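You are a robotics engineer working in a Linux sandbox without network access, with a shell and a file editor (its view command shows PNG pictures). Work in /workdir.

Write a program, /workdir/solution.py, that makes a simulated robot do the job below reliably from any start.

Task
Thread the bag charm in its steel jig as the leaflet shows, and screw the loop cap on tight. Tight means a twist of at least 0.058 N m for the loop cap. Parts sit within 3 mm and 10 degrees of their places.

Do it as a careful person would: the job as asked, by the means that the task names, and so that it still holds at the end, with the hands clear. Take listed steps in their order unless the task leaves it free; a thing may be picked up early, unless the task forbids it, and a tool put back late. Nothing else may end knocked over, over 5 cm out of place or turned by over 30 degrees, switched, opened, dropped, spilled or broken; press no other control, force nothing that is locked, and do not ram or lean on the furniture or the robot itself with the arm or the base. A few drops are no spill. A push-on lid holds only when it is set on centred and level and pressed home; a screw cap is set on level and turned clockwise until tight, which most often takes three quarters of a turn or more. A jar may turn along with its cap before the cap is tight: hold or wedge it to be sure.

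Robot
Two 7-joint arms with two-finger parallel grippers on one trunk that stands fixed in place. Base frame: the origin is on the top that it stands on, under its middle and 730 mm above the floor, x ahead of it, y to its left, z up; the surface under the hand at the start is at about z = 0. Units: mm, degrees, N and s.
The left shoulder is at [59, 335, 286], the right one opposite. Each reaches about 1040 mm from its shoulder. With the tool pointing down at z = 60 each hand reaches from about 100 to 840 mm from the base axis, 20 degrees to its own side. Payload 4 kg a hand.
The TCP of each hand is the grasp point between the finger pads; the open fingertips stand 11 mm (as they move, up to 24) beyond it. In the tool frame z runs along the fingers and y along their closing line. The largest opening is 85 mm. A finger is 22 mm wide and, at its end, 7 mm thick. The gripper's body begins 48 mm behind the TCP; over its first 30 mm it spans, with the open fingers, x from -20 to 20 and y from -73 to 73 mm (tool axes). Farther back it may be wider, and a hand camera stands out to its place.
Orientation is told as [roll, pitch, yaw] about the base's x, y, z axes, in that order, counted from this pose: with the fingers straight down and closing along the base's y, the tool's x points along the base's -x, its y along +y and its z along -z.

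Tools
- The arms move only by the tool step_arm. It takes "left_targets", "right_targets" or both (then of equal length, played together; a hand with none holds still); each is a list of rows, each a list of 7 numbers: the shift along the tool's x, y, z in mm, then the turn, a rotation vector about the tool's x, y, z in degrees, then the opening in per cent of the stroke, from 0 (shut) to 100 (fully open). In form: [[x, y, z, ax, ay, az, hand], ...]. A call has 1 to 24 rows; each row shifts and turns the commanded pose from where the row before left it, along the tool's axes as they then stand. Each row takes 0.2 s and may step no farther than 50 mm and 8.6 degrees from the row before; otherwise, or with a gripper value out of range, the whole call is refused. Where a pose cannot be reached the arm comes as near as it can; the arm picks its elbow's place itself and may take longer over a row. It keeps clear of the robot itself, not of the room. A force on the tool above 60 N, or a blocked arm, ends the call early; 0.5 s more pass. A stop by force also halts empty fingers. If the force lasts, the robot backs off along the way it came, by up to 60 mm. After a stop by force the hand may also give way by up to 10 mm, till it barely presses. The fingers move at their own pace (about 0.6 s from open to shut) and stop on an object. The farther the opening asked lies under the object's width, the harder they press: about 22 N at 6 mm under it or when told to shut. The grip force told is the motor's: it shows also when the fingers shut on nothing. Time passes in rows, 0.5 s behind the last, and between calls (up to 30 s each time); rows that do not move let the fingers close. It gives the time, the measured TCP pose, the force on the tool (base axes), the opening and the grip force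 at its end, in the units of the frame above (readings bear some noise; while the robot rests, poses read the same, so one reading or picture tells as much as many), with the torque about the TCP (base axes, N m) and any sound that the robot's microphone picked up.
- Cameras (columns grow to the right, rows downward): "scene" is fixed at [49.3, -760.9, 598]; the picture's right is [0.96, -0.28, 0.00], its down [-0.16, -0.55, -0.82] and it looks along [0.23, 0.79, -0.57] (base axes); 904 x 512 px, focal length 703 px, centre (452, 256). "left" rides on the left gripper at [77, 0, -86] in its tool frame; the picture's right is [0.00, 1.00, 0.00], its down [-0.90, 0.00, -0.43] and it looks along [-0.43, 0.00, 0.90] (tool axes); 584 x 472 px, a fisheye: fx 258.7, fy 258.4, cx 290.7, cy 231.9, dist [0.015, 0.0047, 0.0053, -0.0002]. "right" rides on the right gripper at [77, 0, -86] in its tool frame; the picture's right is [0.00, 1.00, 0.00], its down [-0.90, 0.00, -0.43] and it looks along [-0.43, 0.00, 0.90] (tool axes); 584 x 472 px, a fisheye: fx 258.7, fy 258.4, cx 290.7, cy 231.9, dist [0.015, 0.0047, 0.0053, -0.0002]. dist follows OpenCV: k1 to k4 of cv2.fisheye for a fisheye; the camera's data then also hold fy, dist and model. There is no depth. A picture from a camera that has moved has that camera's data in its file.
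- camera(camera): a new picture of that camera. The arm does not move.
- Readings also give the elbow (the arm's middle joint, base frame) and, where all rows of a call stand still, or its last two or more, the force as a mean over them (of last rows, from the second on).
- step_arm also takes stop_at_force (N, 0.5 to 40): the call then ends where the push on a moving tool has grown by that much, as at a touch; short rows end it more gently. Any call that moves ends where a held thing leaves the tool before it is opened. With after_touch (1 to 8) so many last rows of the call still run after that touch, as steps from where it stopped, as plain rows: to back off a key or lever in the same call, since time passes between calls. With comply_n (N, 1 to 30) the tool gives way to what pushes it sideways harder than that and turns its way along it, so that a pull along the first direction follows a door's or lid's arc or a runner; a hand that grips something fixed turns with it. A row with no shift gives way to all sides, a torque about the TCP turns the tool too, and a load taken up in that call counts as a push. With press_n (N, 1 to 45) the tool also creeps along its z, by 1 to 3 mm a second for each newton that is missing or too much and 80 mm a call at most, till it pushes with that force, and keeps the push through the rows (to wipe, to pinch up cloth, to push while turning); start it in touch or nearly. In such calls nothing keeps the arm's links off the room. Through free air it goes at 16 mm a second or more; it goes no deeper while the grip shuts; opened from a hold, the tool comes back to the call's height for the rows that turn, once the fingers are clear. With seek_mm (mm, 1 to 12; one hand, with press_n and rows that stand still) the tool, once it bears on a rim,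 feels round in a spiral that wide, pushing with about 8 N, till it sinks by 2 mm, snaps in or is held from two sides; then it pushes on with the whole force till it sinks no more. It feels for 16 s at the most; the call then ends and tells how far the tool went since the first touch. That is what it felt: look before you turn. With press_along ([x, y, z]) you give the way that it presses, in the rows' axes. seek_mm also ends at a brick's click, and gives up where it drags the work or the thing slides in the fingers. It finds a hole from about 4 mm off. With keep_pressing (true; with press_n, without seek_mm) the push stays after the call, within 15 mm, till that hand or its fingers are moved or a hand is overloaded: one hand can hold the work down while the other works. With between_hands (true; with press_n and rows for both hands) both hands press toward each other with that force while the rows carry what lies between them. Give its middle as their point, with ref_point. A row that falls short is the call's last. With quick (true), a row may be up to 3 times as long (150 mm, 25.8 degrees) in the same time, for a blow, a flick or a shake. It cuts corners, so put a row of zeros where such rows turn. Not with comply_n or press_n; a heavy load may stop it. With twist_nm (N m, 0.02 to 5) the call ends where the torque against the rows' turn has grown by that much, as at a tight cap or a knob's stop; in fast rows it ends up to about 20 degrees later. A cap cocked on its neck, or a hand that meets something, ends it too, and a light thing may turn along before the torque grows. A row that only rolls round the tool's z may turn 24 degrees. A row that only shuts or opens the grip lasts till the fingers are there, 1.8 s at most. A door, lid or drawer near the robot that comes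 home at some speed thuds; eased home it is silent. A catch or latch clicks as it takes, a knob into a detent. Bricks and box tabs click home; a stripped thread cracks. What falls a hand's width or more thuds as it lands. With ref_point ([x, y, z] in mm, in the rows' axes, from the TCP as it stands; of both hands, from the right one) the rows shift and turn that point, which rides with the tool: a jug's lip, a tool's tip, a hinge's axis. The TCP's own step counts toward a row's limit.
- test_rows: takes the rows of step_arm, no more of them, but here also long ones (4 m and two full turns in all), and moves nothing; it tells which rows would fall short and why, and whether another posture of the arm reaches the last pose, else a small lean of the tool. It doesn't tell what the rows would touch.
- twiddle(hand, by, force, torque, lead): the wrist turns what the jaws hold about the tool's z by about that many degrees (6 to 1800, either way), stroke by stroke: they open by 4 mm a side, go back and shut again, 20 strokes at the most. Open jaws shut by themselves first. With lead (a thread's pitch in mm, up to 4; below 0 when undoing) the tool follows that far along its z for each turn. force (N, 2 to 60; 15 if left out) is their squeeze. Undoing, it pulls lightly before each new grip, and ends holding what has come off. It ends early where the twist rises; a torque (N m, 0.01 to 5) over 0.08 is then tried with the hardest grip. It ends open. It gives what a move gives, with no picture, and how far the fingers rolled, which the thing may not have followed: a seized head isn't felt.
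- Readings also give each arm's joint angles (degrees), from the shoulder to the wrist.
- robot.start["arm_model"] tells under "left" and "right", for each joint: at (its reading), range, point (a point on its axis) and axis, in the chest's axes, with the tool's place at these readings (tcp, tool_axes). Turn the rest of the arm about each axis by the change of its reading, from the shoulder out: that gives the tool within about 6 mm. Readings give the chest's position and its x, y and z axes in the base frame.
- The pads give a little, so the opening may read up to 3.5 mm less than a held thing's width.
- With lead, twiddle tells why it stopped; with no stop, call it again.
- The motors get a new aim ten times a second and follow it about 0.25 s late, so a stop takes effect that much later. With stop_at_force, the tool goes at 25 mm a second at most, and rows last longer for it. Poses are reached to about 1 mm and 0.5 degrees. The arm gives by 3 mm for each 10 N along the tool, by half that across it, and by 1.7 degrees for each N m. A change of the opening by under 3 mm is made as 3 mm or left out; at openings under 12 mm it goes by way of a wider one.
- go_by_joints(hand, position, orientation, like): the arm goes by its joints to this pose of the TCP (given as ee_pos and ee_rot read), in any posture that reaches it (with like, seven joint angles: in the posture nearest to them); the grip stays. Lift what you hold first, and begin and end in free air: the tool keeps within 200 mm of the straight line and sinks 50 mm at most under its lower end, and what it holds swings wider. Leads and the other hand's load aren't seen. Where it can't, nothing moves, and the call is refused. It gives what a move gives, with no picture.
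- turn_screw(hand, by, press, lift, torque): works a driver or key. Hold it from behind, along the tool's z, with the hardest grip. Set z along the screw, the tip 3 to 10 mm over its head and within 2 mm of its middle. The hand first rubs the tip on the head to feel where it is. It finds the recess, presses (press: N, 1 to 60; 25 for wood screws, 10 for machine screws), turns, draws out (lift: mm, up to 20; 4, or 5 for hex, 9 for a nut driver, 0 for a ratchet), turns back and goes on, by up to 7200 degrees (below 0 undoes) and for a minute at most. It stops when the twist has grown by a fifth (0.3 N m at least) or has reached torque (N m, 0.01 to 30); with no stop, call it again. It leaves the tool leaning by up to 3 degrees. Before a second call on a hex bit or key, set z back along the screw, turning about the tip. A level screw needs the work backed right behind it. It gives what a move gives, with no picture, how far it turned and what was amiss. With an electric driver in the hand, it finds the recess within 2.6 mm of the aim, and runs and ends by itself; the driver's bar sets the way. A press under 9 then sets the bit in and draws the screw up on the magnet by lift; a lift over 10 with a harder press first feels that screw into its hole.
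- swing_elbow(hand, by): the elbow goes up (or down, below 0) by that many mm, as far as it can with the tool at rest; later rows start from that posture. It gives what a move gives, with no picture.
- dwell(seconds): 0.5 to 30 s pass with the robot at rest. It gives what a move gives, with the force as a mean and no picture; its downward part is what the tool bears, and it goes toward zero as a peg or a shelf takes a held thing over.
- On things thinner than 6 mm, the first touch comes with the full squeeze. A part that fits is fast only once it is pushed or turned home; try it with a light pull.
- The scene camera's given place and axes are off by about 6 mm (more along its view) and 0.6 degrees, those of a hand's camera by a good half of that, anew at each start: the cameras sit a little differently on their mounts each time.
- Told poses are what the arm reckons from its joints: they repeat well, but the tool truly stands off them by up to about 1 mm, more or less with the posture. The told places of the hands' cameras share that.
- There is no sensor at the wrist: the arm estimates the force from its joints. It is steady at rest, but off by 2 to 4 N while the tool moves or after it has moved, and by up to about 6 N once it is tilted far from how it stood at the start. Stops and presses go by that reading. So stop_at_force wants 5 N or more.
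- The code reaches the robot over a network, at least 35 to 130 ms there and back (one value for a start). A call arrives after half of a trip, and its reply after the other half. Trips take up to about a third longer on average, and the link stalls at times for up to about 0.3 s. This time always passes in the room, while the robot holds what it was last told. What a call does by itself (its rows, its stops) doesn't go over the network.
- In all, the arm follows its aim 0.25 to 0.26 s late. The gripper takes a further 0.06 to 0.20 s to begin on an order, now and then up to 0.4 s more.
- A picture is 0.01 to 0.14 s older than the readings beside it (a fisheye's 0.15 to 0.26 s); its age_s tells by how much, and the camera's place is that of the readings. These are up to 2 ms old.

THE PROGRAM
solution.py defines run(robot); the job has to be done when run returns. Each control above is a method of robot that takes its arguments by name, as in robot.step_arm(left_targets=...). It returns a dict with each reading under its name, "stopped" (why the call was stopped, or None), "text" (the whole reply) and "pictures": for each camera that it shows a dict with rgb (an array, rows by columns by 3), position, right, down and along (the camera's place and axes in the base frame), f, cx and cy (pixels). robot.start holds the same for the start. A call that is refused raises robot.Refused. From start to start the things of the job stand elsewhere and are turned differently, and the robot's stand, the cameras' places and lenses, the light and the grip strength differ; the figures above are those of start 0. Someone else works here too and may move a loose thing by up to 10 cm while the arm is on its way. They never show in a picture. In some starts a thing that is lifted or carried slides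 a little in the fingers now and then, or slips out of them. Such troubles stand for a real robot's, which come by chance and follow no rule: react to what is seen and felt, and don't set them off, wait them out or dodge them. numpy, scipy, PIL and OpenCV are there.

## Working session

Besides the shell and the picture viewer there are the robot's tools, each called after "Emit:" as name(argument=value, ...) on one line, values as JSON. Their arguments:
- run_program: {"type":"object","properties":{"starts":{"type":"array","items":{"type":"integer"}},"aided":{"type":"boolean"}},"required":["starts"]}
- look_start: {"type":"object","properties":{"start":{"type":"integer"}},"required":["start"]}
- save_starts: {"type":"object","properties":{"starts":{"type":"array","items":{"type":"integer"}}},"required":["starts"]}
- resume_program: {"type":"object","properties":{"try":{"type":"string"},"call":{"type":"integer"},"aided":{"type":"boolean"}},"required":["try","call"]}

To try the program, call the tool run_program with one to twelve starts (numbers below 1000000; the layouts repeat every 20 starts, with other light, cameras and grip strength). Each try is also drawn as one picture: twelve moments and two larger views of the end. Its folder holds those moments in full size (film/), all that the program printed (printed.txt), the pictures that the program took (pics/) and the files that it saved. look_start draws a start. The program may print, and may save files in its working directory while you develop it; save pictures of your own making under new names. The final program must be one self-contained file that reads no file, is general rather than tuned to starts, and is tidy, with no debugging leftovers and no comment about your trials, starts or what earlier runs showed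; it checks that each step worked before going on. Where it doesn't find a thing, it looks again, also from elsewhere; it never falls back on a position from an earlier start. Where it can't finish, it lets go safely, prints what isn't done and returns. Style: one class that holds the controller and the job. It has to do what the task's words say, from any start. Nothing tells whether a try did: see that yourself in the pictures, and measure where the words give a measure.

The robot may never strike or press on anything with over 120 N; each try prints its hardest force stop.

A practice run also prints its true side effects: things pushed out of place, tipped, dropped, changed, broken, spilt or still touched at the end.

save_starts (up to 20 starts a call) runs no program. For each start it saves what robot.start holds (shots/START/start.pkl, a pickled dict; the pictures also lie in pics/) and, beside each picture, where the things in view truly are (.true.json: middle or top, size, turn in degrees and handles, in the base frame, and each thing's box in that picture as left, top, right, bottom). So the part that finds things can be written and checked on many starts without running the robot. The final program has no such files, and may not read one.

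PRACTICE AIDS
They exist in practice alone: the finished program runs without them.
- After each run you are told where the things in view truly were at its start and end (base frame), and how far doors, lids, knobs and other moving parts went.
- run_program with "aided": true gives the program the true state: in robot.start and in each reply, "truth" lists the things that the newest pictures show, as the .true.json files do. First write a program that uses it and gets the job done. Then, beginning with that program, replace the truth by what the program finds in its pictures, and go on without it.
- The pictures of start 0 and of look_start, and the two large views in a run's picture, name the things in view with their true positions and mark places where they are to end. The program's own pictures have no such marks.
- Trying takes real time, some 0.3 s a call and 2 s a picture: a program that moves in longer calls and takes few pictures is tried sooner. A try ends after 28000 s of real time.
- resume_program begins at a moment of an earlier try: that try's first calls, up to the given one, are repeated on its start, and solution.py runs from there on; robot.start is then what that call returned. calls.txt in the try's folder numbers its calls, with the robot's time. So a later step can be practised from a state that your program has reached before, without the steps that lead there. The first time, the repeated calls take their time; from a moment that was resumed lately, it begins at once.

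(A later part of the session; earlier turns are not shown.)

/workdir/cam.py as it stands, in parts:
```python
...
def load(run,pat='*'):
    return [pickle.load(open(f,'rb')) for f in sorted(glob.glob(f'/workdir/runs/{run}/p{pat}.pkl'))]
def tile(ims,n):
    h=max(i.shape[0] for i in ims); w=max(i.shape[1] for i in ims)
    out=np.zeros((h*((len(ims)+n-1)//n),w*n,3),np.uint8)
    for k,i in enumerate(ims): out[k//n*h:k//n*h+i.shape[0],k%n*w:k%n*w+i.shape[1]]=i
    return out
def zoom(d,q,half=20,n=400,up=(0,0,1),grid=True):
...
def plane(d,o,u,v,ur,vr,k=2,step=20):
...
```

Emit:
run_program(starts=[152,153,154,155,156,157,158,159,167,168,160,161])

```text
start 152: the program ran to its end; ended at 1552 s after 603 calls; force stops 0; side effects: none; picture: runs/051_start152/film.png
truly, at the start (base frame, mm): charm bar middle [328.0, 216.0, 72.0], turned -90.0 degrees; wooden bead middle [221.0, -150.0, 8.0], turned 11.0 degrees; aluminium cube middle [156.0, 116.0, 16.0], turned -170.0 degrees; copper cube middle [223.0, -97.0, 16.0], turned -98.0 degrees; brass cube middle [315.0, 18.0, 16.0], turned -179.0 degrees; pink bead middle [156.0, 215.0, 14.0], turned 16.0 degrees; teal bead middle [216.0, 246.0, 17.0], turned -56.0 degrees; loop cap middle [325.0, -115.0, 7.0], turned 12.0 degrees; leaflet middle [502.0, 134.0, 133.0], turned -96.0 degrees; beading jig middle [236.0, 91.0, 23.0], turned -90.0 degrees; white bead middle [256.0, -64.0, 14.0], turned -90.0 degrees; black work board middle [256.0, 91.0, 12.0], turned -90.0 degrees; purple bead middle [194.0, -4.0, 17.0], turned -90.0 degrees
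truly, at the end (base frame, mm): charm bar middle [236.0, 92.0, 84.0], turned -90.0 degrees; wooden bead middle [236.0, 93.0, 65.0], turned 76.0 degrees; aluminium cube middle [236.0, 92.0, 80.0], turned -91.0 degrees; copper cube middle [236.0, 92.0, 94.0], turned -88.0 degrees; brass cube middle [236.0, 92.0, 108.0], turned 179.0 degrees; pink bead middle [236.0, 92.0, 120.0], turned -67.0 degrees; teal bead middle [235.0, 92.0, 132.0], turned 132.0 degrees; loop cap middle [236.0, 92.0, 153.0], turned -96.0 degrees
brass cube: the part has slipped from the fingers
loop cap: the part has slipped from the fingers
loop cap: the left arm was stopped on its way (stopped (left hand): the held thing left the tool; the commanded pose is now the measured one)
The charm is threaded and its cap is tight.

start 153: the program ran to its end; ended at 1188 s after 492 calls; force stops 0; side effects: none; picture: runs/051_start153/film.png
truly, at the start (base frame, mm): charm bar middle [378.0, 66.0, 72.0], turned -90.0 degrees; wooden bead middle [362.0, 178.0, 8.0], turned -64.0 degrees; aluminium cube middle [281.0, 149.0, 7.0], turned 35.0 degrees; copper cube middle [170.0, -158.0, 7.0], turned 2.0 degrees; brass cube middle [348.0, -145.0, 16.0], turned 74.0 degrees; pink bead middle [424.0, -242.0, 9.0], turned -68.0 degrees; teal bead middle [344.0, 43.0, 17.0], turned -158.0 degrees; loop cap middle [199.0, 106.0, 16.0], turned -139.0 degrees; leaflet middle [580.0, -74.0, 133.0], turned -90.0 degrees; white bead middle [306.0, -214.0, 14.0], turned -90.0 degrees; purple bead middle [244.0, -154.0, 17.0], turned -90.0 degrees; beading jig middle [286.0, -59.0, 23.0], turned -90.0 degrees; black work board middle [306.0, -59.0, 12.0], turned -90.0 degrees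; blue cloth middle [401.0, -518.0, 16.0], its own corners [[448.0, -619.0, 5.0], [396.0, -522.0, 1.0], [310.0, -408.0, 1.0], [468.0, -538.0, 1.0]], 26% lying open
truly, at the end (base frame, mm): charm bar middle [286.0, -59.0, 84.0], turned -93.0 degrees; wooden bead middle [287.0, -59.0, 65.0], turned 156.0 degrees; aluminium cube middle [286.0, -59.0, 80.0], turned -93.0 degrees; copper cube middle [286.0, -59.0, 94.0], turned -2.0 degrees; brass cube middle [286.0, -59.0, 108.0], turned 177.0 degrees; pink bead middle [286.0, -59.0, 120.0], turned -47.0 degrees; teal bead middle [286.0, -59.0, 132.0], turned -94.0 degrees; loop cap middle [286.0, -59.0, 153.0], turned -132.0 degrees
The charm is threaded and its cap is tight.

start 154: the program ran to its end; ended at 1244 s after 529 calls; force stops 0; side effects: none; picture: runs/051_start154/film.png
truly, at the start (base frame, mm): charm bar middle [278.0, 166.0, 72.0], turned -90.0 degrees; wooden bead middle [297.0, -93.0, 17.0], turned 140.0 degrees; aluminium cube middle [52.0, 112.0, 7.0], turned 73.0 degrees; copper cube middle [315.0, 53.0, 16.0], turned -158.0 degrees; brass cube middle [311.0, 155.0, 16.0], turned 136.0 degrees; pink bead middle [103.0, -9.0, 14.0], turned -109.0 degrees; teal bead middle [218.0, -55.0, 17.0], turned -130.0 degrees; loop cap middle [337.0, 214.0, 7.0], turned 10.0 degrees; leaflet middle [466.0, 88.0, 133.0], turned -91.0 degrees; white bead middle [206.0, -114.0, 14.0], turned -90.0 degrees; beading jig middle [186.0, 41.0, 23.0], turned -90.0 degrees; black work board middle [206.0, 41.0, 12.0], turned -90.0 degrees; purple bead middle [144.0, -54.0, 17.0], turned -90.0 degrees
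truly, at the end (base frame, mm): charm bar middle [186.0, 41.0, 84.0], turned -90.0 degrees; wooden bead middle [186.0, 41.0, 65.0], turned 81.0 degrees; aluminium cube middle [186.0, 42.0, 80.0], turned -2.0 degrees; copper cube middle [186.0, 42.0, 94.0], turned 77.0 degrees; brass cube middle [186.0, 42.0, 108.0], turned -1.0 degrees; pink bead middle [186.0, 42.0, 120.0], turned 176.0 degrees; teal bead middle [186.0, 42.0, 132.0], turned 53.0 degrees; loop cap middle [186.0, 41.0, 153.0], turned -87.0 degrees
copper cube: the part has slipped from the fingers
The charm is threaded and its cap is tight.

start 155: the program ran to its end; ended at 1470 s after 583 calls; force stops 0; side effects: none; picture: runs/051_start155/film.png
truly, at the start (base frame, mm): charm bar middle [328.0, 66.0, 72.0], turned -90.0 degrees; wooden bead middle [106.0, -179.0, 8.0], turned 72.0 degrees; aluminium cube middle [329.0, -78.0, 16.0], turned -171.0 degrees; copper cube middle [226.0, 117.0, 16.0], turned 151.0 degrees; brass cube middle [188.0, 67.0, 16.0], turned 88.0 degrees; pink bead middle [147.0, 190.0, 5.0], turned -32.0 degrees; teal bead middle [275.0, -142.0, 17.0], turned 46.0 degrees; loop cap middle [184.0, -19.0, 16.0], turned -95.0 degrees; leaflet middle [499.0, -86.0, 133.0], turned -94.0 degrees; white bead middle [256.0, -214.0, 14.0], turned -90.0 degrees; blue cloth middle [351.0, -518.0, 16.0], its own corners [[398.0, -619.0, 5.0], [346.0, -522.0, 1.0], [260.0, -408.0, 1.0], [418.0, -538.0, 1.0]], 26% lying open; black work board middle [256.0, -59.0, 12.0], turned -90.0 degrees; beading jig middle [236.0, -59.0, 23.0], turned -90.0 degrees; purple bead middle [194.0, -154.0, 17.0], turned -90.0 degrees
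truly, at the end (base frame, mm): charm bar middle [236.0, -59.0, 84.0], turned -91.0 degrees; wooden bead middle [236.0, -59.0, 65.0], turned -30.0 degrees; aluminium cube middle [236.0, -59.0, 80.0], turned -1.0 degrees; copper cube middle [237.0, -59.0, 94.0], turned -1.0 degrees; brass cube middle [237.0, -59.0, 108.0], turned 92.0 degrees; pink bead middle [237.0, -59.0, 120.0], turned 132.0 degrees; teal bead middle [237.0, -59.0, 132.0], turned 10.0 degrees; loop cap middle [236.0, -59.0, 153.0], turned -88.0 degrees
brass cube: the part has slipped from the fingers
The charm is threaded and its cap is tight.

start 156: the program ran to its end; ended at 998 s after 415 calls; force stops 0; side effects: none; picture: runs/051_start156/film.png
truly, at the start (base frame, mm): charm bar middle [328.0, 116.0, 72.0], turned -90.0 degrees; wooden bead middle [225.0, -275.0, 8.0], turned -145.0 degrees; aluminium cube middle [215.0, 244.0, 7.0], turned -165.0 degrees; copper cube middle [356.0, 165.0, 16.0], turned -39.0 degrees; brass cube middle [293.0, -145.0, 16.0], turned 2.0 degrees; pink bead middle [126.0, 207.0, 5.0], turned -73.0 degrees; teal bead middle [291.0, -242.0, 8.0], turned 32.0 degrees; loop cap middle [177.0, -213.0, 7.0], turned -149.0 degrees; leaflet middle [513.0, -39.0, 133.0], turned -90.0 degrees; white bead middle [256.0, -164.0, 14.0], turned -90.0 degrees; black work board middle [256.0, -9.0, 12.0], turned -90.0 degrees; beading jig middle [236.0, -9.0, 23.0], turned -90.0 degrees; purple bead middle [194.0, -104.0, 17.0], turned -90.0 degrees; blue cloth middle [351.0, -468.0, 16.0], its own corners [[398.0, -569.0, 5.0], [346.0, -472.0, 1.0], [260.0, -358.0, 1.0], [418.0, -488.0, 1.0]], 26% lying open
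truly, at the end (base frame, mm): charm bar middle [236.0, -10.0, 84.0], turned -92.0 degrees; wooden bead middle [236.0, -10.0, 65.0], turned 125.0 degrees; aluminium cube middle [235.0, -10.0, 80.0], turned -92.0 degrees; copper cube middle [235.0, -10.0, 94.0], turned -92.0 degrees; brass cube middle [235.0, -10.0, 108.0], turned -2.0 degrees; pink bead middle [235.0, -10.0, 120.0], turned 130.0 degrees; teal bead middle [235.0, -10.0, 132.0], turned -158.0 degrees; loop cap middle [236.0, -10.0, 153.0], turned -86.0 degrees
The charm is threaded and its cap is tight.

start 157: the program ran to its end; ended at 1158 s after 474 calls; force stops 0; side effects: none; picture: runs/051_start157/film.png
truly, at the start (base frame, mm): charm bar middle [378.0, 166.0, 72.0], turned -90.0 degrees; wooden bead middle [158.0, -184.0, 8.0], turned -137.0 degrees; aluminium cube middle [104.0, 146.0, 7.0], turned -85.0 degrees; copper cube middle [351.0, -56.0, 16.0], turned 99.0 degrees; brass cube middle [326.0, -235.0, 7.0], turned 159.0 degrees; pink bead middle [214.0, 28.0, 14.0], turned -141.0 degrees; teal bead middle [107.0, 107.0, 8.0], turned 88.0 degrees; loop cap middle [172.0, 124.0, 7.0], turned 174.0 degrees; leaflet middle [566.0, 27.0, 133.0], turned -91.0 degrees; white bead middle [306.0, -114.0, 14.0], turned -90.0 degrees; black work board middle [306.0, 41.0, 12.0], turned -90.0 degrees; beading jig middle [286.0, 41.0, 23.0], turned -90.0 degrees; purple bead middle [244.0, -54.0, 17.0], turned -90.0 degrees; blue cloth middle [401.0, -419.0, 16.0], its own corners [[448.0, -519.0, 5.0], [396.0, -422.0, 1.0], [310.0, -308.0, 1.0], [468.0, -438.0, 1.0]], 26% lying open
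truly, at the end (base frame, mm): charm bar middle [285.0, 43.0, 84.0], turned -92.0 degrees; wooden bead middle [286.0, 43.0, 65.0], turned -58.0 degrees; aluminium cube middle [285.0, 43.0, 80.0], turned -91.0 degrees; copper cube middle [286.0, 42.0, 94.0], turned -92.0 degrees; brass cube middle [285.0, 42.0, 108.0], turned 88.0 degrees; pink bead middle [285.0, 42.0, 120.0], turned 172.0 degrees; teal bead middle [285.0, 42.0, 132.0], turned 107.0 degrees; loop cap middle [286.0, 43.0, 153.0], turned -83.0 degrees
brass cube: the part has slipped from the fingers
The charm is threaded and its cap is tight.

start 158: the program ran to its end; ended at 1132 s after 481 calls; force stops 0; side effects: none; picture: runs/051_start158/film.png
truly, at the start (base frame, mm): charm bar middle [328.0, 66.0, 72.0], turned -90.0 degrees; wooden bead middle [128.0, 62.0, 8.0], turned -48.0 degrees; aluminium cube middle [99.0, -29.0, 7.0], turned -59.0 degrees; copper cube middle [386.0, 190.0, 7.0], turned 55.0 degrees; brass cube middle [348.0, -53.0, 16.0], turned -38.0 degrees; pink bead middle [260.0, 8.0, 14.0], turned 37.0 degrees; teal bead middle [162.0, -91.0, 17.0], turned 117.0 degrees; loop cap middle [107.0, -181.0, 7.0], turned 60.0 degrees; leaflet middle [524.0, -80.0, 133.0], turned -92.0 degrees; white bead middle [256.0, -214.0, 14.0], turned -90.0 degrees; blue cloth middle [351.0, -518.0, 16.0], its own corners [[398.0, -619.0, 5.0], [346.0, -522.0, 1.0], [260.0, -408.0, 1.0], [418.0, -538.0, 1.0]], 26% lying open; purple bead middle [194.0, -154.0, 17.0], turned -90.0 degrees; black work board middle [256.0, -59.0, 12.0], turned -90.0 degrees; beading jig middle [236.0, -59.0, 23.0], turned -90.0 degrees
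truly, at the end (base frame, mm): charm bar middle [235.0, -59.0, 84.0], turned -90.0 degrees; wooden bead middle [236.0, -59.0, 65.0], turned 69.0 degrees; aluminium cube middle [235.0, -58.0, 80.0], turned 180.0 degrees; copper cube middle [235.0, -58.0, 94.0], turned 180.0 degrees; brass cube middle [235.0, -59.0, 108.0], turned -90.0 degrees; pink bead middle [235.0, -58.0, 120.0], turned 43.0 degrees; teal bead middle [235.0, -58.0, 132.0], turned -64.0 degrees; loop cap middle [235.0, -59.0, 153.0], turned -88.0 degrees
copper cube: the part has slipped from the fingers
The charm is threaded and its cap is tight.

start 159: the program ran to its end; ended at 1178 s after 477 calls; force stops 0; side effects: none; picture: runs/051_start159/film.png
truly, at the start (base frame, mm): charm bar middle [378.0, 166.0, 72.0], turned -90.0 degrees; wooden bead middle [170.0, -50.0, 8.0], turned -173.0 degrees; aluminium cube middle [291.0, -83.0, 16.0], turned -91.0 degrees; copper cube middle [440.0, 120.0, 7.0], turned 173.0 degrees; brass cube middle [338.0, -105.0, 16.0], turned 150.0 degrees; pink bead middle [359.0, 328.0, 5.0], turned 18.0 degrees; teal bead middle [211.0, 209.0, 17.0], turned 160.0 degrees; loop cap middle [244.0, 110.0, 16.0], turned 49.0 degrees; leaflet middle [572.0, 58.0, 133.0], turned -88.0 degrees; white bead middle [306.0, -114.0, 14.0], turned -90.0 degrees; purple bead middle [244.0, -54.0, 17.0], turned -90.0 degrees; beading jig middle [286.0, 41.0, 23.0], turned -90.0 degrees; black work board middle [306.0, 41.0, 12.0], turned -90.0 degrees; blue cloth middle [401.0, -419.0, 16.0], its own corners [[448.0, -519.0, 5.0], [396.0, -422.0, 1.0], [310.0, -308.0, 1.0], [468.0, -438.0, 1.0]], 26% lying open
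truly, at the end (base frame, mm): charm bar middle [285.0, 41.0, 84.0], turned -90.0 degrees; wooden bead middle [286.0, 42.0, 65.0], turned 108.0 degrees; aluminium cube middle [286.0, 41.0, 80.0], turned -90.0 degrees; copper cube middle [286.0, 41.0, 94.0], turned 0.0 degrees; brass cube middle [286.0, 41.0, 108.0], turned 89.0 degrees; pink bead middle [286.0, 41.0, 120.0], turned 16.0 degrees; teal bead middle [286.0, 41.0, 132.0], turned -115.0 degrees; loop cap middle [285.0, 41.0, 153.0], turned -87.0 degrees
aluminium cube: it is not to be seen where it lay
The charm is threaded and its cap is tight.

start 167: the program ran to its end; ended at 3186 s after 1330 calls; force stops 0; side effects: none; picture: runs/051_start167/film.png
truly, at the start (base frame, mm): charm bar middle [278.0, 166.0, 72.0], turned -90.0 degrees; wooden bead middle [311.0, -201.0, 8.0], turned 72.0 degrees; aluminium cube middle [81.0, 77.0, 7.0], turned -117.0 degrees; copper cube middle [103.0, -91.0, 16.0], turned 70.0 degrees; brass cube middle [119.0, 42.0, 16.0], turned -58.0 degrees; pink bead middle [132.0, 260.0, 5.0], turned 98.0 degrees; teal bead middle [284.0, -106.0, 17.0], turned -141.0 degrees; loop cap middle [274.0, 74.0, 16.0], turned -1.0 degrees; leaflet middle [451.0, 76.0, 133.0], turned -85.0 degrees; white bead middle [206.0, -114.0, 14.0], turned -90.0 degrees; beading jig middle [186.0, 41.0, 23.0], turned -90.0 degrees; black work board middle [206.0, 41.0, 12.0], turned -90.0 degrees; purple bead middle [144.0, -54.0, 17.0], turned -90.0 degrees
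truly, at the end (base frame, mm): charm bar middle [193.0, 43.0, 84.0], turned -88.0 degrees; wooden bead middle [194.0, 43.0, 65.0], turned -179.0 degrees; aluminium cube middle [193.0, 43.0, 80.0], turned 3.0 degrees; copper cube middle [193.0, 43.0, 94.0], turned 3.0 degrees; brass cube middle [193.0, 43.0, 108.0], turned 3.0 degrees; pink bead middle [193.0, 43.0, 120.0], turned 15.0 degrees; teal bead middle [193.0, 43.0, 132.0], turned 54.0 degrees; loop cap middle [193.0, 43.0, 153.0], turned 94.0 degrees
brass cube: the part has slipped from the fingers
brass cube: the left arm was stopped on its way (stopped (left hand): the held thing left the tool; the commanded pose is now the measured one)
brass cube: the part has slipped from the fingers
pink bead: the part has slipped from the fingers
pink bead: it is not in its place
pink bead: something is in the way of the fingers
pink bead: something is in the way of the fingers
The charm is threaded and its cap is tight.

start 168: the program ran to its end; ended at 1281 s after 513 calls; force stops 0; side effects: none; picture: runs/051_start168/film.png
truly, at the start (base frame, mm): charm bar middle [278.0, 166.0, 72.0], turned -90.0 degrees; wooden bead middle [101.0, 51.0, 17.0], turned -49.0 degrees; aluminium cube middle [145.0, 246.0, 7.0], turned 135.0 degrees; copper cube middle [34.0, 92.0, 7.0], turned -156.0 degrees; brass cube middle [161.0, -215.0, 7.0], turned 44.0 degrees; pink bead middle [196.0, 257.0, 5.0], turned -108.0 degrees; teal bead middle [125.0, 159.0, 17.0], turned 103.0 degrees; loop cap middle [64.0, -173.0, 7.0], turned -19.0 degrees; leaflet middle [453.0, 49.0, 133.0], turned -83.0 degrees; beading jig middle [186.0, 41.0, 23.0], turned -90.0 degrees; black work board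 middle [206.0, 41.0, 12.0], turned -90.0 degrees; white bead middle [206.0, -114.0, 14.0], turned -90.0 degrees; purple bead middle [144.0, -54.0, 17.0], turned -90.0 degrees
truly, at the end (base frame, mm): charm bar middle [185.0, 41.0, 84.0], turned -90.0 degrees; wooden bead middle [185.0, 41.0, 65.0], turned -26.0 degrees; aluminium cube middle [185.0, 41.0, 80.0], turned -180.0 degrees; copper cube middle [185.0, 41.0, 94.0], turned 90.0 degrees; brass cube middle [185.0, 41.0, 108.0], turned 89.0 degrees; pink bead middle [185.0, 41.0, 120.0], turned -112.0 degrees; teal bead middle [185.0, 41.0, 132.0], turned -85.0 degrees; loop cap middle [185.0, 41.0, 153.0], turned -88.0 degrees
The charm is threaded and its cap is tight.

start 160: the program ran to its end; ended at 1030 s after 442 calls; force stops 0; side effects: none; picture: runs/051_start160/film.png
truly, at the start (base frame, mm): charm bar middle [428.0, 116.0, 72.0], turned -90.0 degrees; wooden bead middle [361.0, -302.0, 8.0], turned -68.0 degrees; aluminium cube middle [227.0, 44.0, 7.0], turned -106.0 degrees; copper cube middle [184.0, 20.0, 7.0], turned -119.0 degrees; brass cube middle [168.0, -154.0, 7.0], turned -13.0 degrees; pink bead middle [413.0, 10.0, 14.0], turned -158.0 degrees; teal bead middle [202.0, -85.0, 8.0], turned -151.0 degrees; loop cap middle [294.0, 60.0, 16.0], turned 34.0 degrees; white bead middle [356.0, -164.0, 14.0], turned -90.0 degrees; leaflet middle [618.0, -32.0, 133.0], turned -91.0 degrees; purple bead middle [294.0, -104.0, 17.0], turned -90.0 degrees; beading jig middle [336.0, -9.0, 23.0], turned -90.0 degrees; black work board middle [356.0, -9.0, 12.0], turned -90.0 degrees; blue cloth middle [451.0, -468.0, 16.0], its own corners [[498.0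, -569.0, 5.0], [446.0, -472.0, 1.0], [360.0, -358.0, 1.0], [518.0, -488.0, 1.0]], 26% lying open
truly, at the end (base frame, mm): charm bar middle [336.0, -10.0, 84.0], turned -90.0 degrees; wooden bead middle [336.0, -9.0, 65.0], turned -136.0 degrees; aluminium cube middle [337.0, -10.0, 80.0], turned -89.0 degrees; copper cube middle [336.0, -11.0, 94.0], turned 90.0 degrees; brass cube middle [336.0, -10.0, 108.0], turned -89.0 degrees; pink bead middle [336.0, -10.0, 120.0], turned -117.0 degrees; teal bead middle [336.0, -10.0, 132.0], turned -51.0 degrees; loop cap middle [336.0, -10.0, 153.0], turned -88.0 degrees
The charm is threaded and its cap is tight.

start 161: the program ran to its end; ended at 1074 s after 451 calls; force stops 0; side effects: none; picture: runs/051_start161/film.png
truly, at the start (base frame, mm): charm bar middle [328.0, 116.0, 72.0], turned -90.0 degrees; wooden bead middle [92.0, 93.0, 8.0], turned -48.0 degrees; aluminium cube middle [186.0, 227.0, 7.0], turned 134.0 degrees; copper cube middle [266.0, 168.0, 16.0], turned -124.0 degrees; brass cube middle [92.0, -27.0, 7.0], turned 78.0 degrees; pink bead middle [56.0, -226.0, 5.0], turned 33.0 degrees; teal bead middle [45.0, 117.0, 8.0], turned -112.0 degrees; loop cap middle [292.0, 69.0, 16.0], turned -68.0 degrees; leaflet middle [499.0, -6.0, 133.0], turned -90.0 degrees; beading jig middle [236.0, -9.0, 23.0], turned -90.0 degrees; black work board middle [256.0, -9.0, 12.0], turned -90.0 degrees; purple bead middle [194.0, -104.0, 17.0], turned -90.0 degrees; white bead middle [256.0, -164.0, 14.0], turned -90.0 degrees
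truly, at the end (base frame, mm): charm bar middle [236.0, -10.0, 84.0], turned -90.0 degrees; wooden bead middle [235.0, -10.0, 65.0], turned -47.0 degrees; aluminium cube middle [236.0, -10.0, 80.0], turned 90.0 degrees; copper cube middle [236.0, -10.0, 94.0], turned 180.0 degrees; brass cube middle [236.0, -10.0, 108.0], turned -91.0 degrees; pink bead middle [236.0, -10.0, 120.0], turned -157.0 degrees; teal bead middle [235.0, -10.0, 132.0], turned 23.0 degrees; loop cap middle [236.0, -10.0, 153.0], turned -89.0 degrees
The charm is threaded and its cap is tight.
```

```bash
cd /workdir && cp solution.py good_051.py && rm -rf src_051 && cp -r src src_051 && cat endv.py && python3 endv.py 051; ls runs/051_start154 runs/051_start154/pics | head -30; ls runs/051_start167/pics | wc -l; df -h /workdir | tail -1
```

```text
import sys,glob,json,numpy as np,cv2
from cam import *
J={0:(336,-9),1:(236,-9),2:(286,91),3:(336,-9),4:(336,-9),5:(286,41),6:(236,41),7:(186,41),8:(186,41),9:(186,-59),10:(336,41),11:(286,41),12:(236,91),13:(286,-59),14:(186,41),15:(236,-59),16:(236,-9),17:(286,41),18:(236,-59),19:(286,41)}
ims=[]
for r in sorted(glob.glob(f'runs/{sys.argv[1]}*'),key=lambda d:int(d.split('start')[1])):
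    s=int(r.split('start')[1]); q=np.array([*J[s%20],150.]); pick=None
    for f in sorted(glob.glob(r+'/pics/*.json'),key=lambda f:int(f.split('/')[-1].split('_')[0])):
        d=json.load(open(f)); v=np.array(d['position'])-q
        if d.get('model')=='fisheye' and abs(np.linalg.norm(v)-200)<8 and np.hypot(*v[:2])>85 and -v@d['along']>175: pick=f,d
    if not pick: print('none',s); continue
    f,d=pick; d['rgb']=cv2.imread(f[:-4]+'png')[...,::-1]
    im=zoom(d,q-(0,0,42),half=45,n=500,grid=False)[:,150:350].copy(); im=(255*(im/255)**.8).astype(np.uint8)
    cv2.putText(im,str(s),(2,14),0,0.5,(0,255,255)); ims.append(im)
cv2.imwrite('v.png',tile(ims,6))
runs/051_start154:
calls.txt
film
film.png
pics
printed.txt
solution.py

runs/051_start154/pics:
000_left.json
000_left.png
000_right.json
000_right.png
000_scene.json
000_scene.png
006_right.json
006_right.png
008_left.json
008_left.png
012_right.json
012_right.png
016_right.json
016_right.png
020_right.json
020_right.png
024_right.json
024_right.png
029_left.json
029_left.png
035_left.json
520
/dev/vda        252G   11G   71G  13% /
```

View /workdir/v.png

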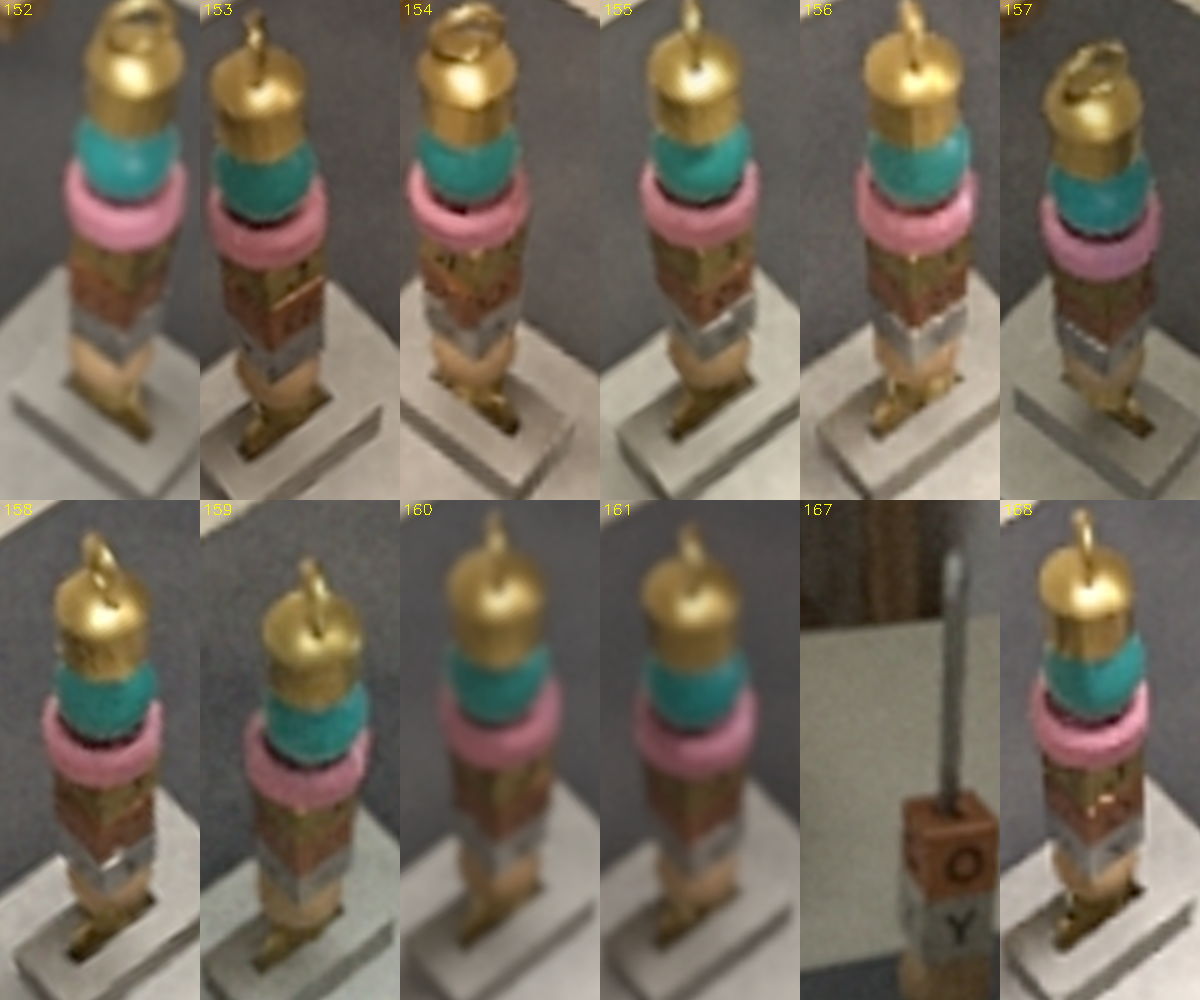

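```bash
cd /workdir && cat cam.py; cat > t_tmp.py <<'E'
import sys,glob,json,numpy as np,cv2
from cam import *
r='runs/051_start154'; q=np.array([186,41,98.]); ims=[]
for f in sorted(glob.glob(r+'/pics/*.json'),key=lambda f:int(f.split('/')[-1].split('_')[0])):
    d=json.load(open(f)); v=np.array(d['position'])-q; n=int(f.split('/')[-1].split('_')[0])
    if d.get('model')=='fisheye' and np.linalg.norm(v)<260 and -v@d['along']>0.8*np.linalg.norm(v) and n>150:
        d['rgb']=cv2.imread(f[:-4]+'png')[...,::-1]
        im=zoom(d,q,half=25,n=200,grid=False).copy(); im=(255*(im/255)**.8).astype(np.uint8)
        cv2.putText(im,str(n),(2,14),0,0.5,(0,255,255)); ims.append(im)
cv2.imwrite('v.png',tile(ims[:30],6))
E
python3 t_tmp.py
```

```text
import numpy as np, cv2, pickle, glob
def axes(d): return np.array([d['right'],d['down'],d['along']])
def project(d,P):
    P=np.asarray(P,float); Q=(P-np.array(d['position']))@axes(d).T
    if d.get('model')=='fisheye':
        r=np.hypot(Q[...,0],Q[...,1])+1e-12; th=np.arctan2(r,Q[...,2]); k=d['dist']
        td=th*(1+k[0]*th**2+k[1]*th**4+k[2]*th**6+k[3]*th**8)
        return np.stack([d['cx']+d['f']*td*Q[...,0]/r,d['cy']+d['fy']*td*Q[...,1]/r],-1)
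    return np.stack([d['cx']+d['f']*Q[...,0]/Q[...,2],d['cy']+d['f']*Q[...,1]/Q[...,2]],-1)
def warp(d,P):
    uv=project(d,P).astype(np.float32)
    return cv2.remap(np.asarray(d['rgb'])[...,::-1].copy(),uv[...,0],uv[...,1],cv2.INTER_CUBIC)
def load(run,pat='*'):
    return [pickle.load(open(f,'rb')) for f in sorted(glob.glob(f'/workdir/runs/{run}/p{pat}.pkl'))]
def tile(ims,n):
    h=max(i.shape[0] for i in ims); w=max(i.shape[1] for i in ims)
    out=np.zeros((h*((len(ims)+n-1)//n),w*n,3),np.uint8)
    for k,i in enumerate(ims): out[k//n*h:k//n*h+i.shape[0],k%n*w:k%n*w+i.shape[1]]=i
    return out
def zoom(d,q,half=20,n=400,up=(0,0,1),grid=True):
    q=np.array(q,float); v=q-np.array(d['position']); v/=np.linalg.norm(v)
    up=np.array(up,float)
    if abs(v@up)>0.97: up=np.array([1.,0,0])
    r=np.cross(v,up); r/=np.linalg.norm(r); dn=np.cross(v,r)
    a,b=np.meshgrid(np.linspace(-half,half,n),np.linspace(-half,half,n))
    im=warp(d,q+a[...,None]*r+b[...,None]*dn)
    if grid:
        for k in range(-int(half),int(half)+1):
            x=int(round((k+half)/(2*half)*(n-1))); L=10 if k%5==0 else 4
            im[:L,x]=(0,255,0); im[x,:L]=(0,255,0)
    return im
def ray(d,uv):
    x,y=(uv[0]-d['cx'])/d['f'],(uv[1]-d['cy'])/d.get('fy',d['f'])
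    if d.get('model')=='fisheye':
        td=np.hypot(x,y)+1e-12; th=td; k=d['dist']
        for _ in range(8): th=td/(1+k[0]*th**2+k[1]*th**4+k[2]*th**6+k[3]*th**8)
        v=np.array([x/td*np.sin(th),y/td*np.sin(th),np.cos(th)])
    else: v=np.array([x,y,1])
    v=v@axes(d); return np.array(d['position']),v/np.linalg.norm(v)
def onz(d,uv,z):
    o,v=ray(d,uv); return o+v*(z-o[2])/v[2]
def tri(L):
    A=0;b=0
    for d,uv in L:
        o,v=ray(d,uv); M=np.eye(3)-np.outer(v,v); A=A+M; b=b+M@o
    return np.linalg.solve(A,b)
def start(i): return pickle.load(open(f'/workdir/shots/{i}/start.pkl','rb'))
def plane(d,o,u,v,ur,vr,k=2,step=20):
    a,b=np.meshgrid(np.arange(ur[0],ur[1],1/k),np.arange(vr[0],vr[1],1/k))
    im=warp(d,np.array(o)+a[...,None]*np.array(u)+b[...,None]*np.array(v))
    im=(255*(im/255)**0.7).astype(np.uint8); ov=im.copy()
    for x in range(ur[0],ur[1],step):
        cv2.line(ov,(int((x-ur[0])*k),0),(int((x-ur[0])*k),9999),(0,255,0)); cv2.putText(im,str(x),(int((x-ur[0])*k),10),0,0.35,(0,0,255))
    for x in range(vr[0],vr[1],step):
        cv2.line(ov,(0,int((x-vr[0])*k)),(9999,int((x-vr[0])*k)),(0,255,0)); cv2.putText(im,str(x),(0,int((x-vr[0])*k)),0,0.35,(0,0,255))
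    return cv2.addWeighted(im,0.8,ov,0.2,0)
```

View /workdir/v.png

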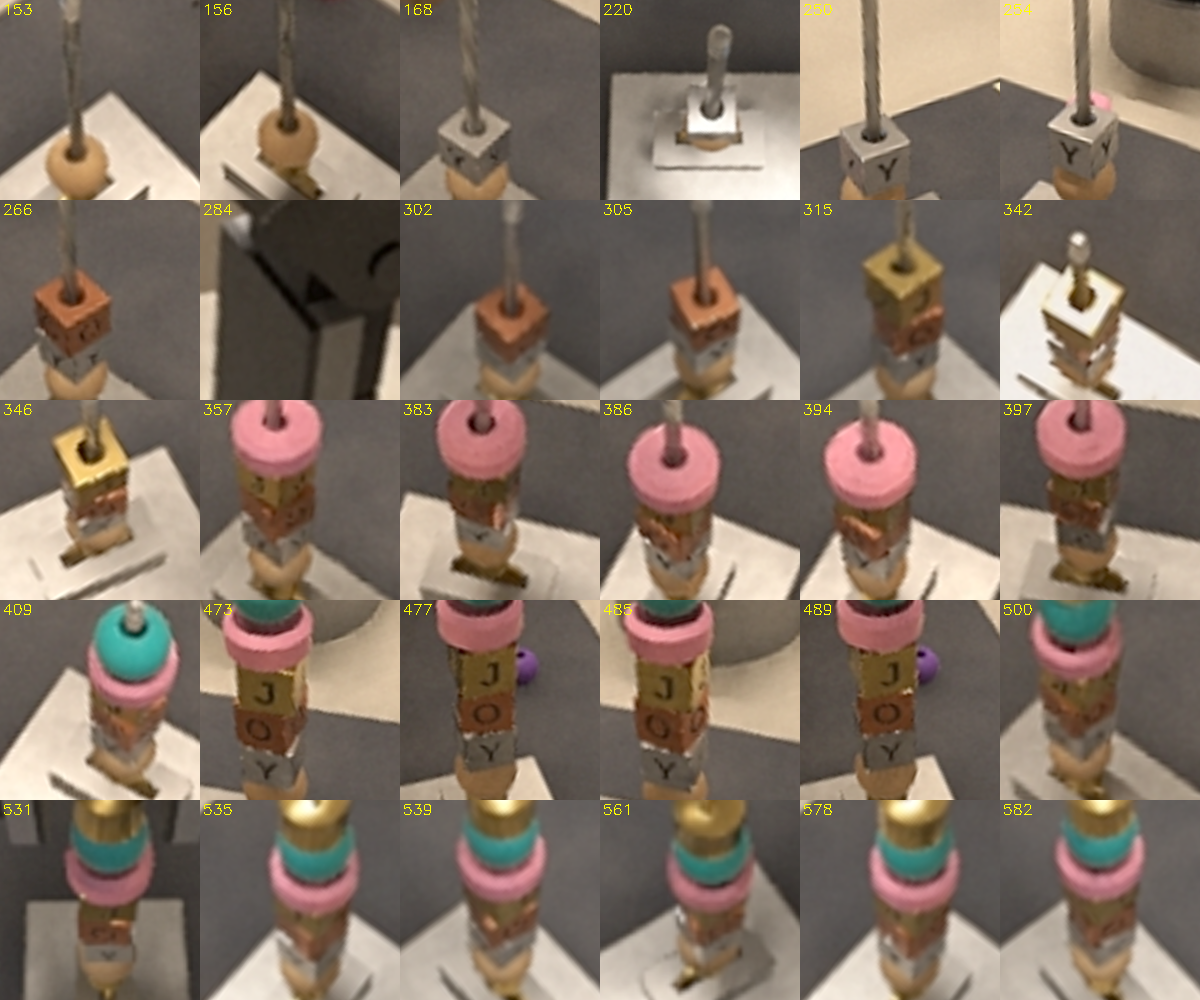

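View /workdir/runs/051_start167/film.png

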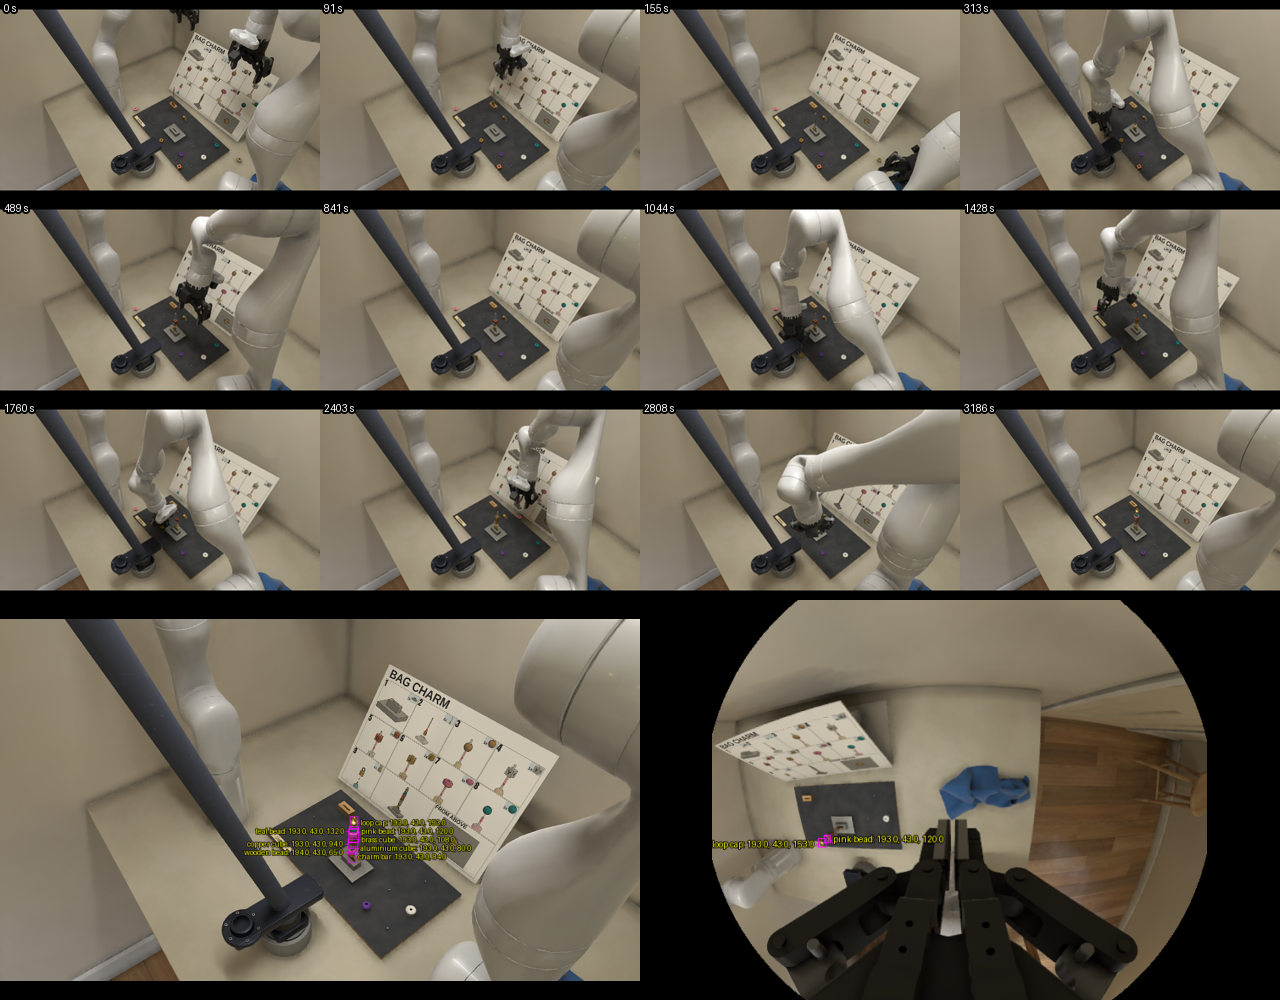

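```bash
cd /workdir && cat > t_tmp.py <<'E'
import sys,glob,json,numpy as np,cv2
from cam import *
r='runs/051_start167'; q=np.array([156,41,19.]); ims=[]; last=-99
for f in sorted(glob.glob(r+'/pics/*.json'),key=lambda f:int(f.split('/')[-1].split('_')[0])):
    d=json.load(open(f)); v=np.array(d['position'])-q; n=int(f.split('/')[-1].split('_')[0])
    if d.get('model')=='fisheye' and np.linalg.norm(v)<330 and np.hypot(*v[:2])<0.35*v[2] and -v@d['along']>0.8*np.linalg.norm(v) and n>last+25:
        d['rgb']=cv2.imread(f[:-4]+'png')[...,::-1]; last=n
        im=plane(d,(0,0,19),(1,0,0),(0,1,0),(40,260),(-70,150),k=1.1,step=40)
        cv2.putText(im,str(n),(100,230),0,0.5,(0,255,255)); ims.append(im)
print(len(ims)); cv2.imwrite('v.png',tile(ims[:25],5))
E
python3 t_tmp.py
```

```text
24
```

View /workdir/v.png

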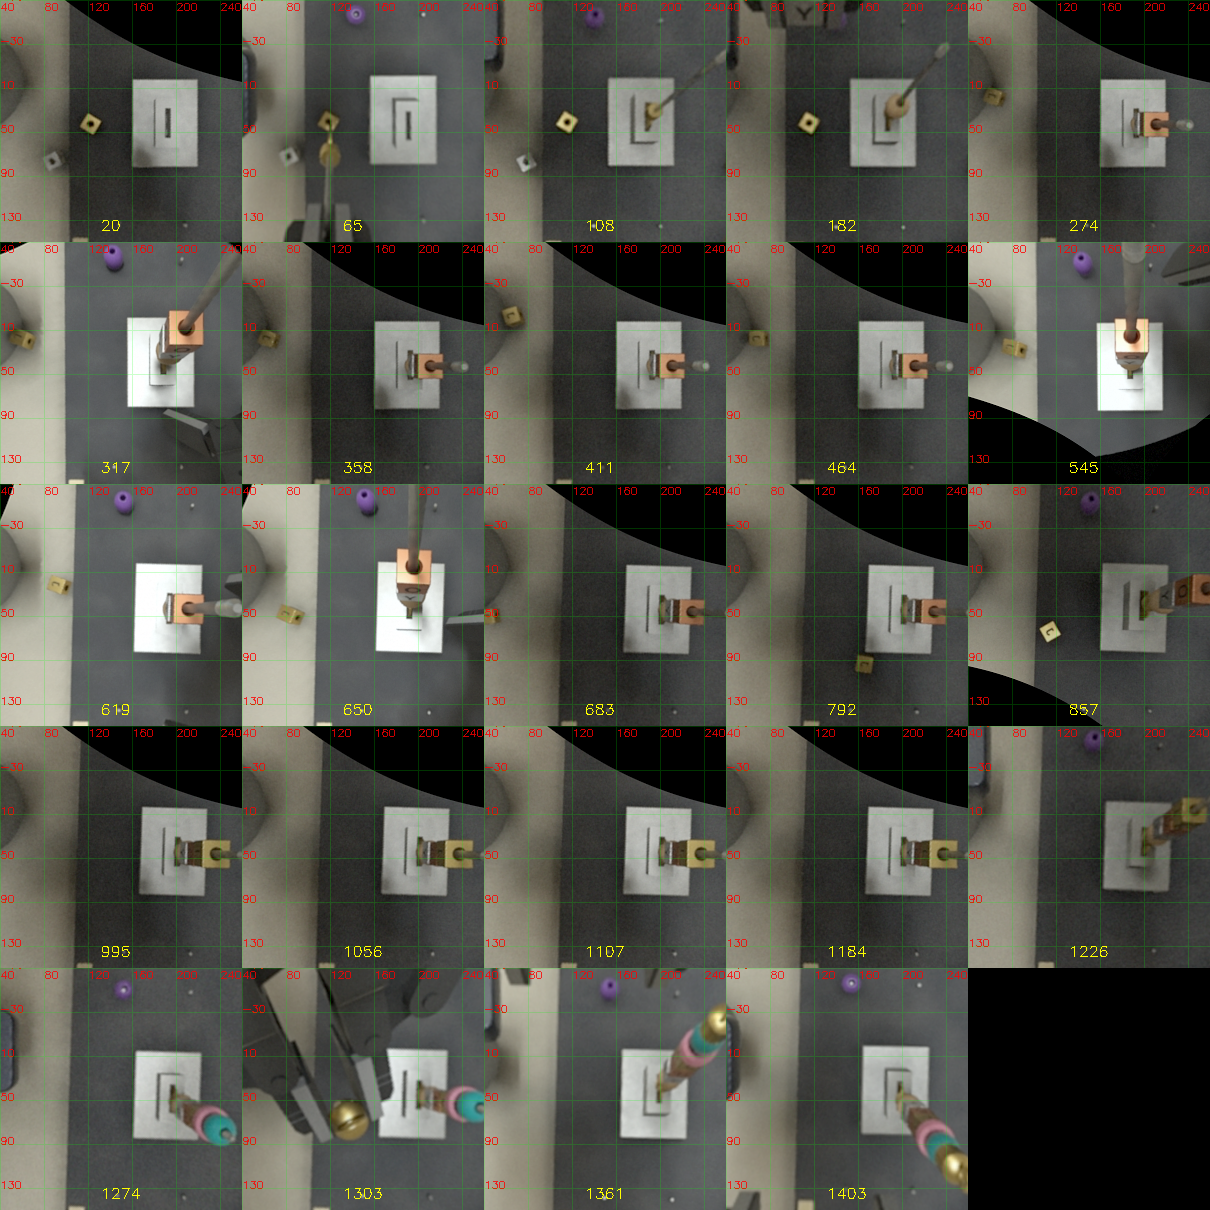

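```bash
cd /workdir && cat > t_tmp.py <<'E'
import sys,glob,json,numpy as np,cv2
from cam import *
r='runs/051_start167'; q=np.array([156,41,19.]); ims=[]; last=-99
for f in sorted(glob.glob(r+'/pics/*.json'),key=lambda f:int(f.split('/')[-1].split('_')[0])):
    d=json.load(open(f)); v=np.array(d['position'])-q; n=int(f.split('/')[-1].split('_')[0])
    if 535<n<690: print(f.split('/')[-1],np.round(d['position']),np.round(d['along'],2))
    if 535<n<690 and 'scene' in f:
        d['rgb']=cv2.imread(f[:-4]+'png')[...,::-1]
        im=zoom(d,(150,41,90),half=130,n=240,grid=False); cv2.putText(im,str(n),(100,230),0,0.5,(0,255,255)); ims.append(im)
print(len(ims))
if ims: cv2.imwrite('v.png',tile(ims[:25],5))
E
python3 t_tmp.py; grep -c . runs/051_start167/calls.txt; ls runs/051_start167/film; cat runs/051_start167/pics/545*.json
```

```text
537_left.json [185. -85. 141.] [-0.58  0.5  -0.64]
541_left.json [130.  29. 148.] [-0.09 -0.56 -0.82]
545_left.json [187.  68. 168.] [-0.21 -0.69 -0.69]
559_right.json [ 82.  -6. 187.] [ 0.44 -0.33 -0.83]
562_right.json [ 137. -151.  141.] [-0.29  0.7  -0.65]
566_right.json [174. -18. 121.] [-0.76 -0.45 -0.47]
570_right.json [144.  54. 125.] [-0.36 -0.85 -0.39]
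577_left.json [213.  -1.  91.] [-0.82 -0.05 -0.56]
589_left.json [ 96.  -7. 187.] [ 0.07  0.55 -0.83]
594_right.json [ 98.  62. 144.] [ 0.18 -0.82 -0.53]
598_right.json [ 54.   1. 152.] [ 0.3  -0.02 -0.95]
602_right.json [177. -40. 128.] [-0.75 -0.25 -0.62]
614_left.json [110. -15. 184.] [ 0.36 -0.17 -0.92]
619_left.json [180.  45. 190.] [ 0.08  0.13 -0.99]
623_left.json [ 64.  16. 156.] [ 0.47 -0.   -0.88]
627_left.json [157. -82. 171.] [ 0.24  0.38 -0.89]
639_right.json [ 78.  44. 187.] [-0.22  0.51 -0.83]
645_left.json [ 51. -37. 129.] [ 0.2   0.57 -0.79]
650_left.json [196.  75. 170.] [-0.11  0.14 -0.98]
654_left.json [ 38.  56. 153.] [ 0.54 -0.08 -0.84]
662_left.json [198. 101.  93.] [-0.75 -0.34 -0.57]
675_right.json [ 256. -159.  320.] [-0.55  0.06 -0.83]
678_right.json [ 198. -158.  244.] [-0.17 -0.68 -0.71]
683_right.json [156.  41. 230.] [-0.22  0.5  -0.84]
686_right.json [  56. -110.  310.] [ 0.55 -0.07 -0.83]
0
1329
00_0s.png
01_91s.png
02_155s.png
03_313s.png
04_489s.png
05_841s.png
06_1044s.png
07_1428s.png
08_1760s.png
09_2403s.png
10_2808s.png
11_3186s.png
{"position": [186.6, 67.6, 168.2], "right": [0.6795, 0.4072, -0.6103], "down": [0.7032, -0.5987, 0.3836], "along": [-0.2092, -0.6898, -0.6931], "f": 258.7, "cx": 290.7, "cy": 231.9, "fy": 258.4, "dist": [0.015, 0.0047, 0.0053, -0.0002], "model": "fisheye", "age_s": 0.202}
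```

```bash
cd /workdir && cat > t_tmp.py <<'E'
import sys,glob,json,numpy as np,cv2
from cam import *
r='runs/051_start167'; ims=[]
for n in (545,559,562,577,589,598,614,619,650,683):
    f=glob.glob(r+f'/pics/{n}_*.json')[0]; d=json.load(open(f)); d['rgb']=cv2.imread(f[:-4]+'png')[...,::-1]
    im=plane(d,(0,0,19),(1,0,0),(0,1,0),(40,240),(-70,130),k=1.3,step=20) if n!=577 else cv2.resize(d['rgb'][...,::-1],(260,210))
    cv2.putText(im,str(n),(100,200),0,0.5,(0,255,255)); ims.append(im)
cv2.imwrite('v.png',tile(ims,5))
E
python3 t_tmp.py
```

```text
(no output)
```

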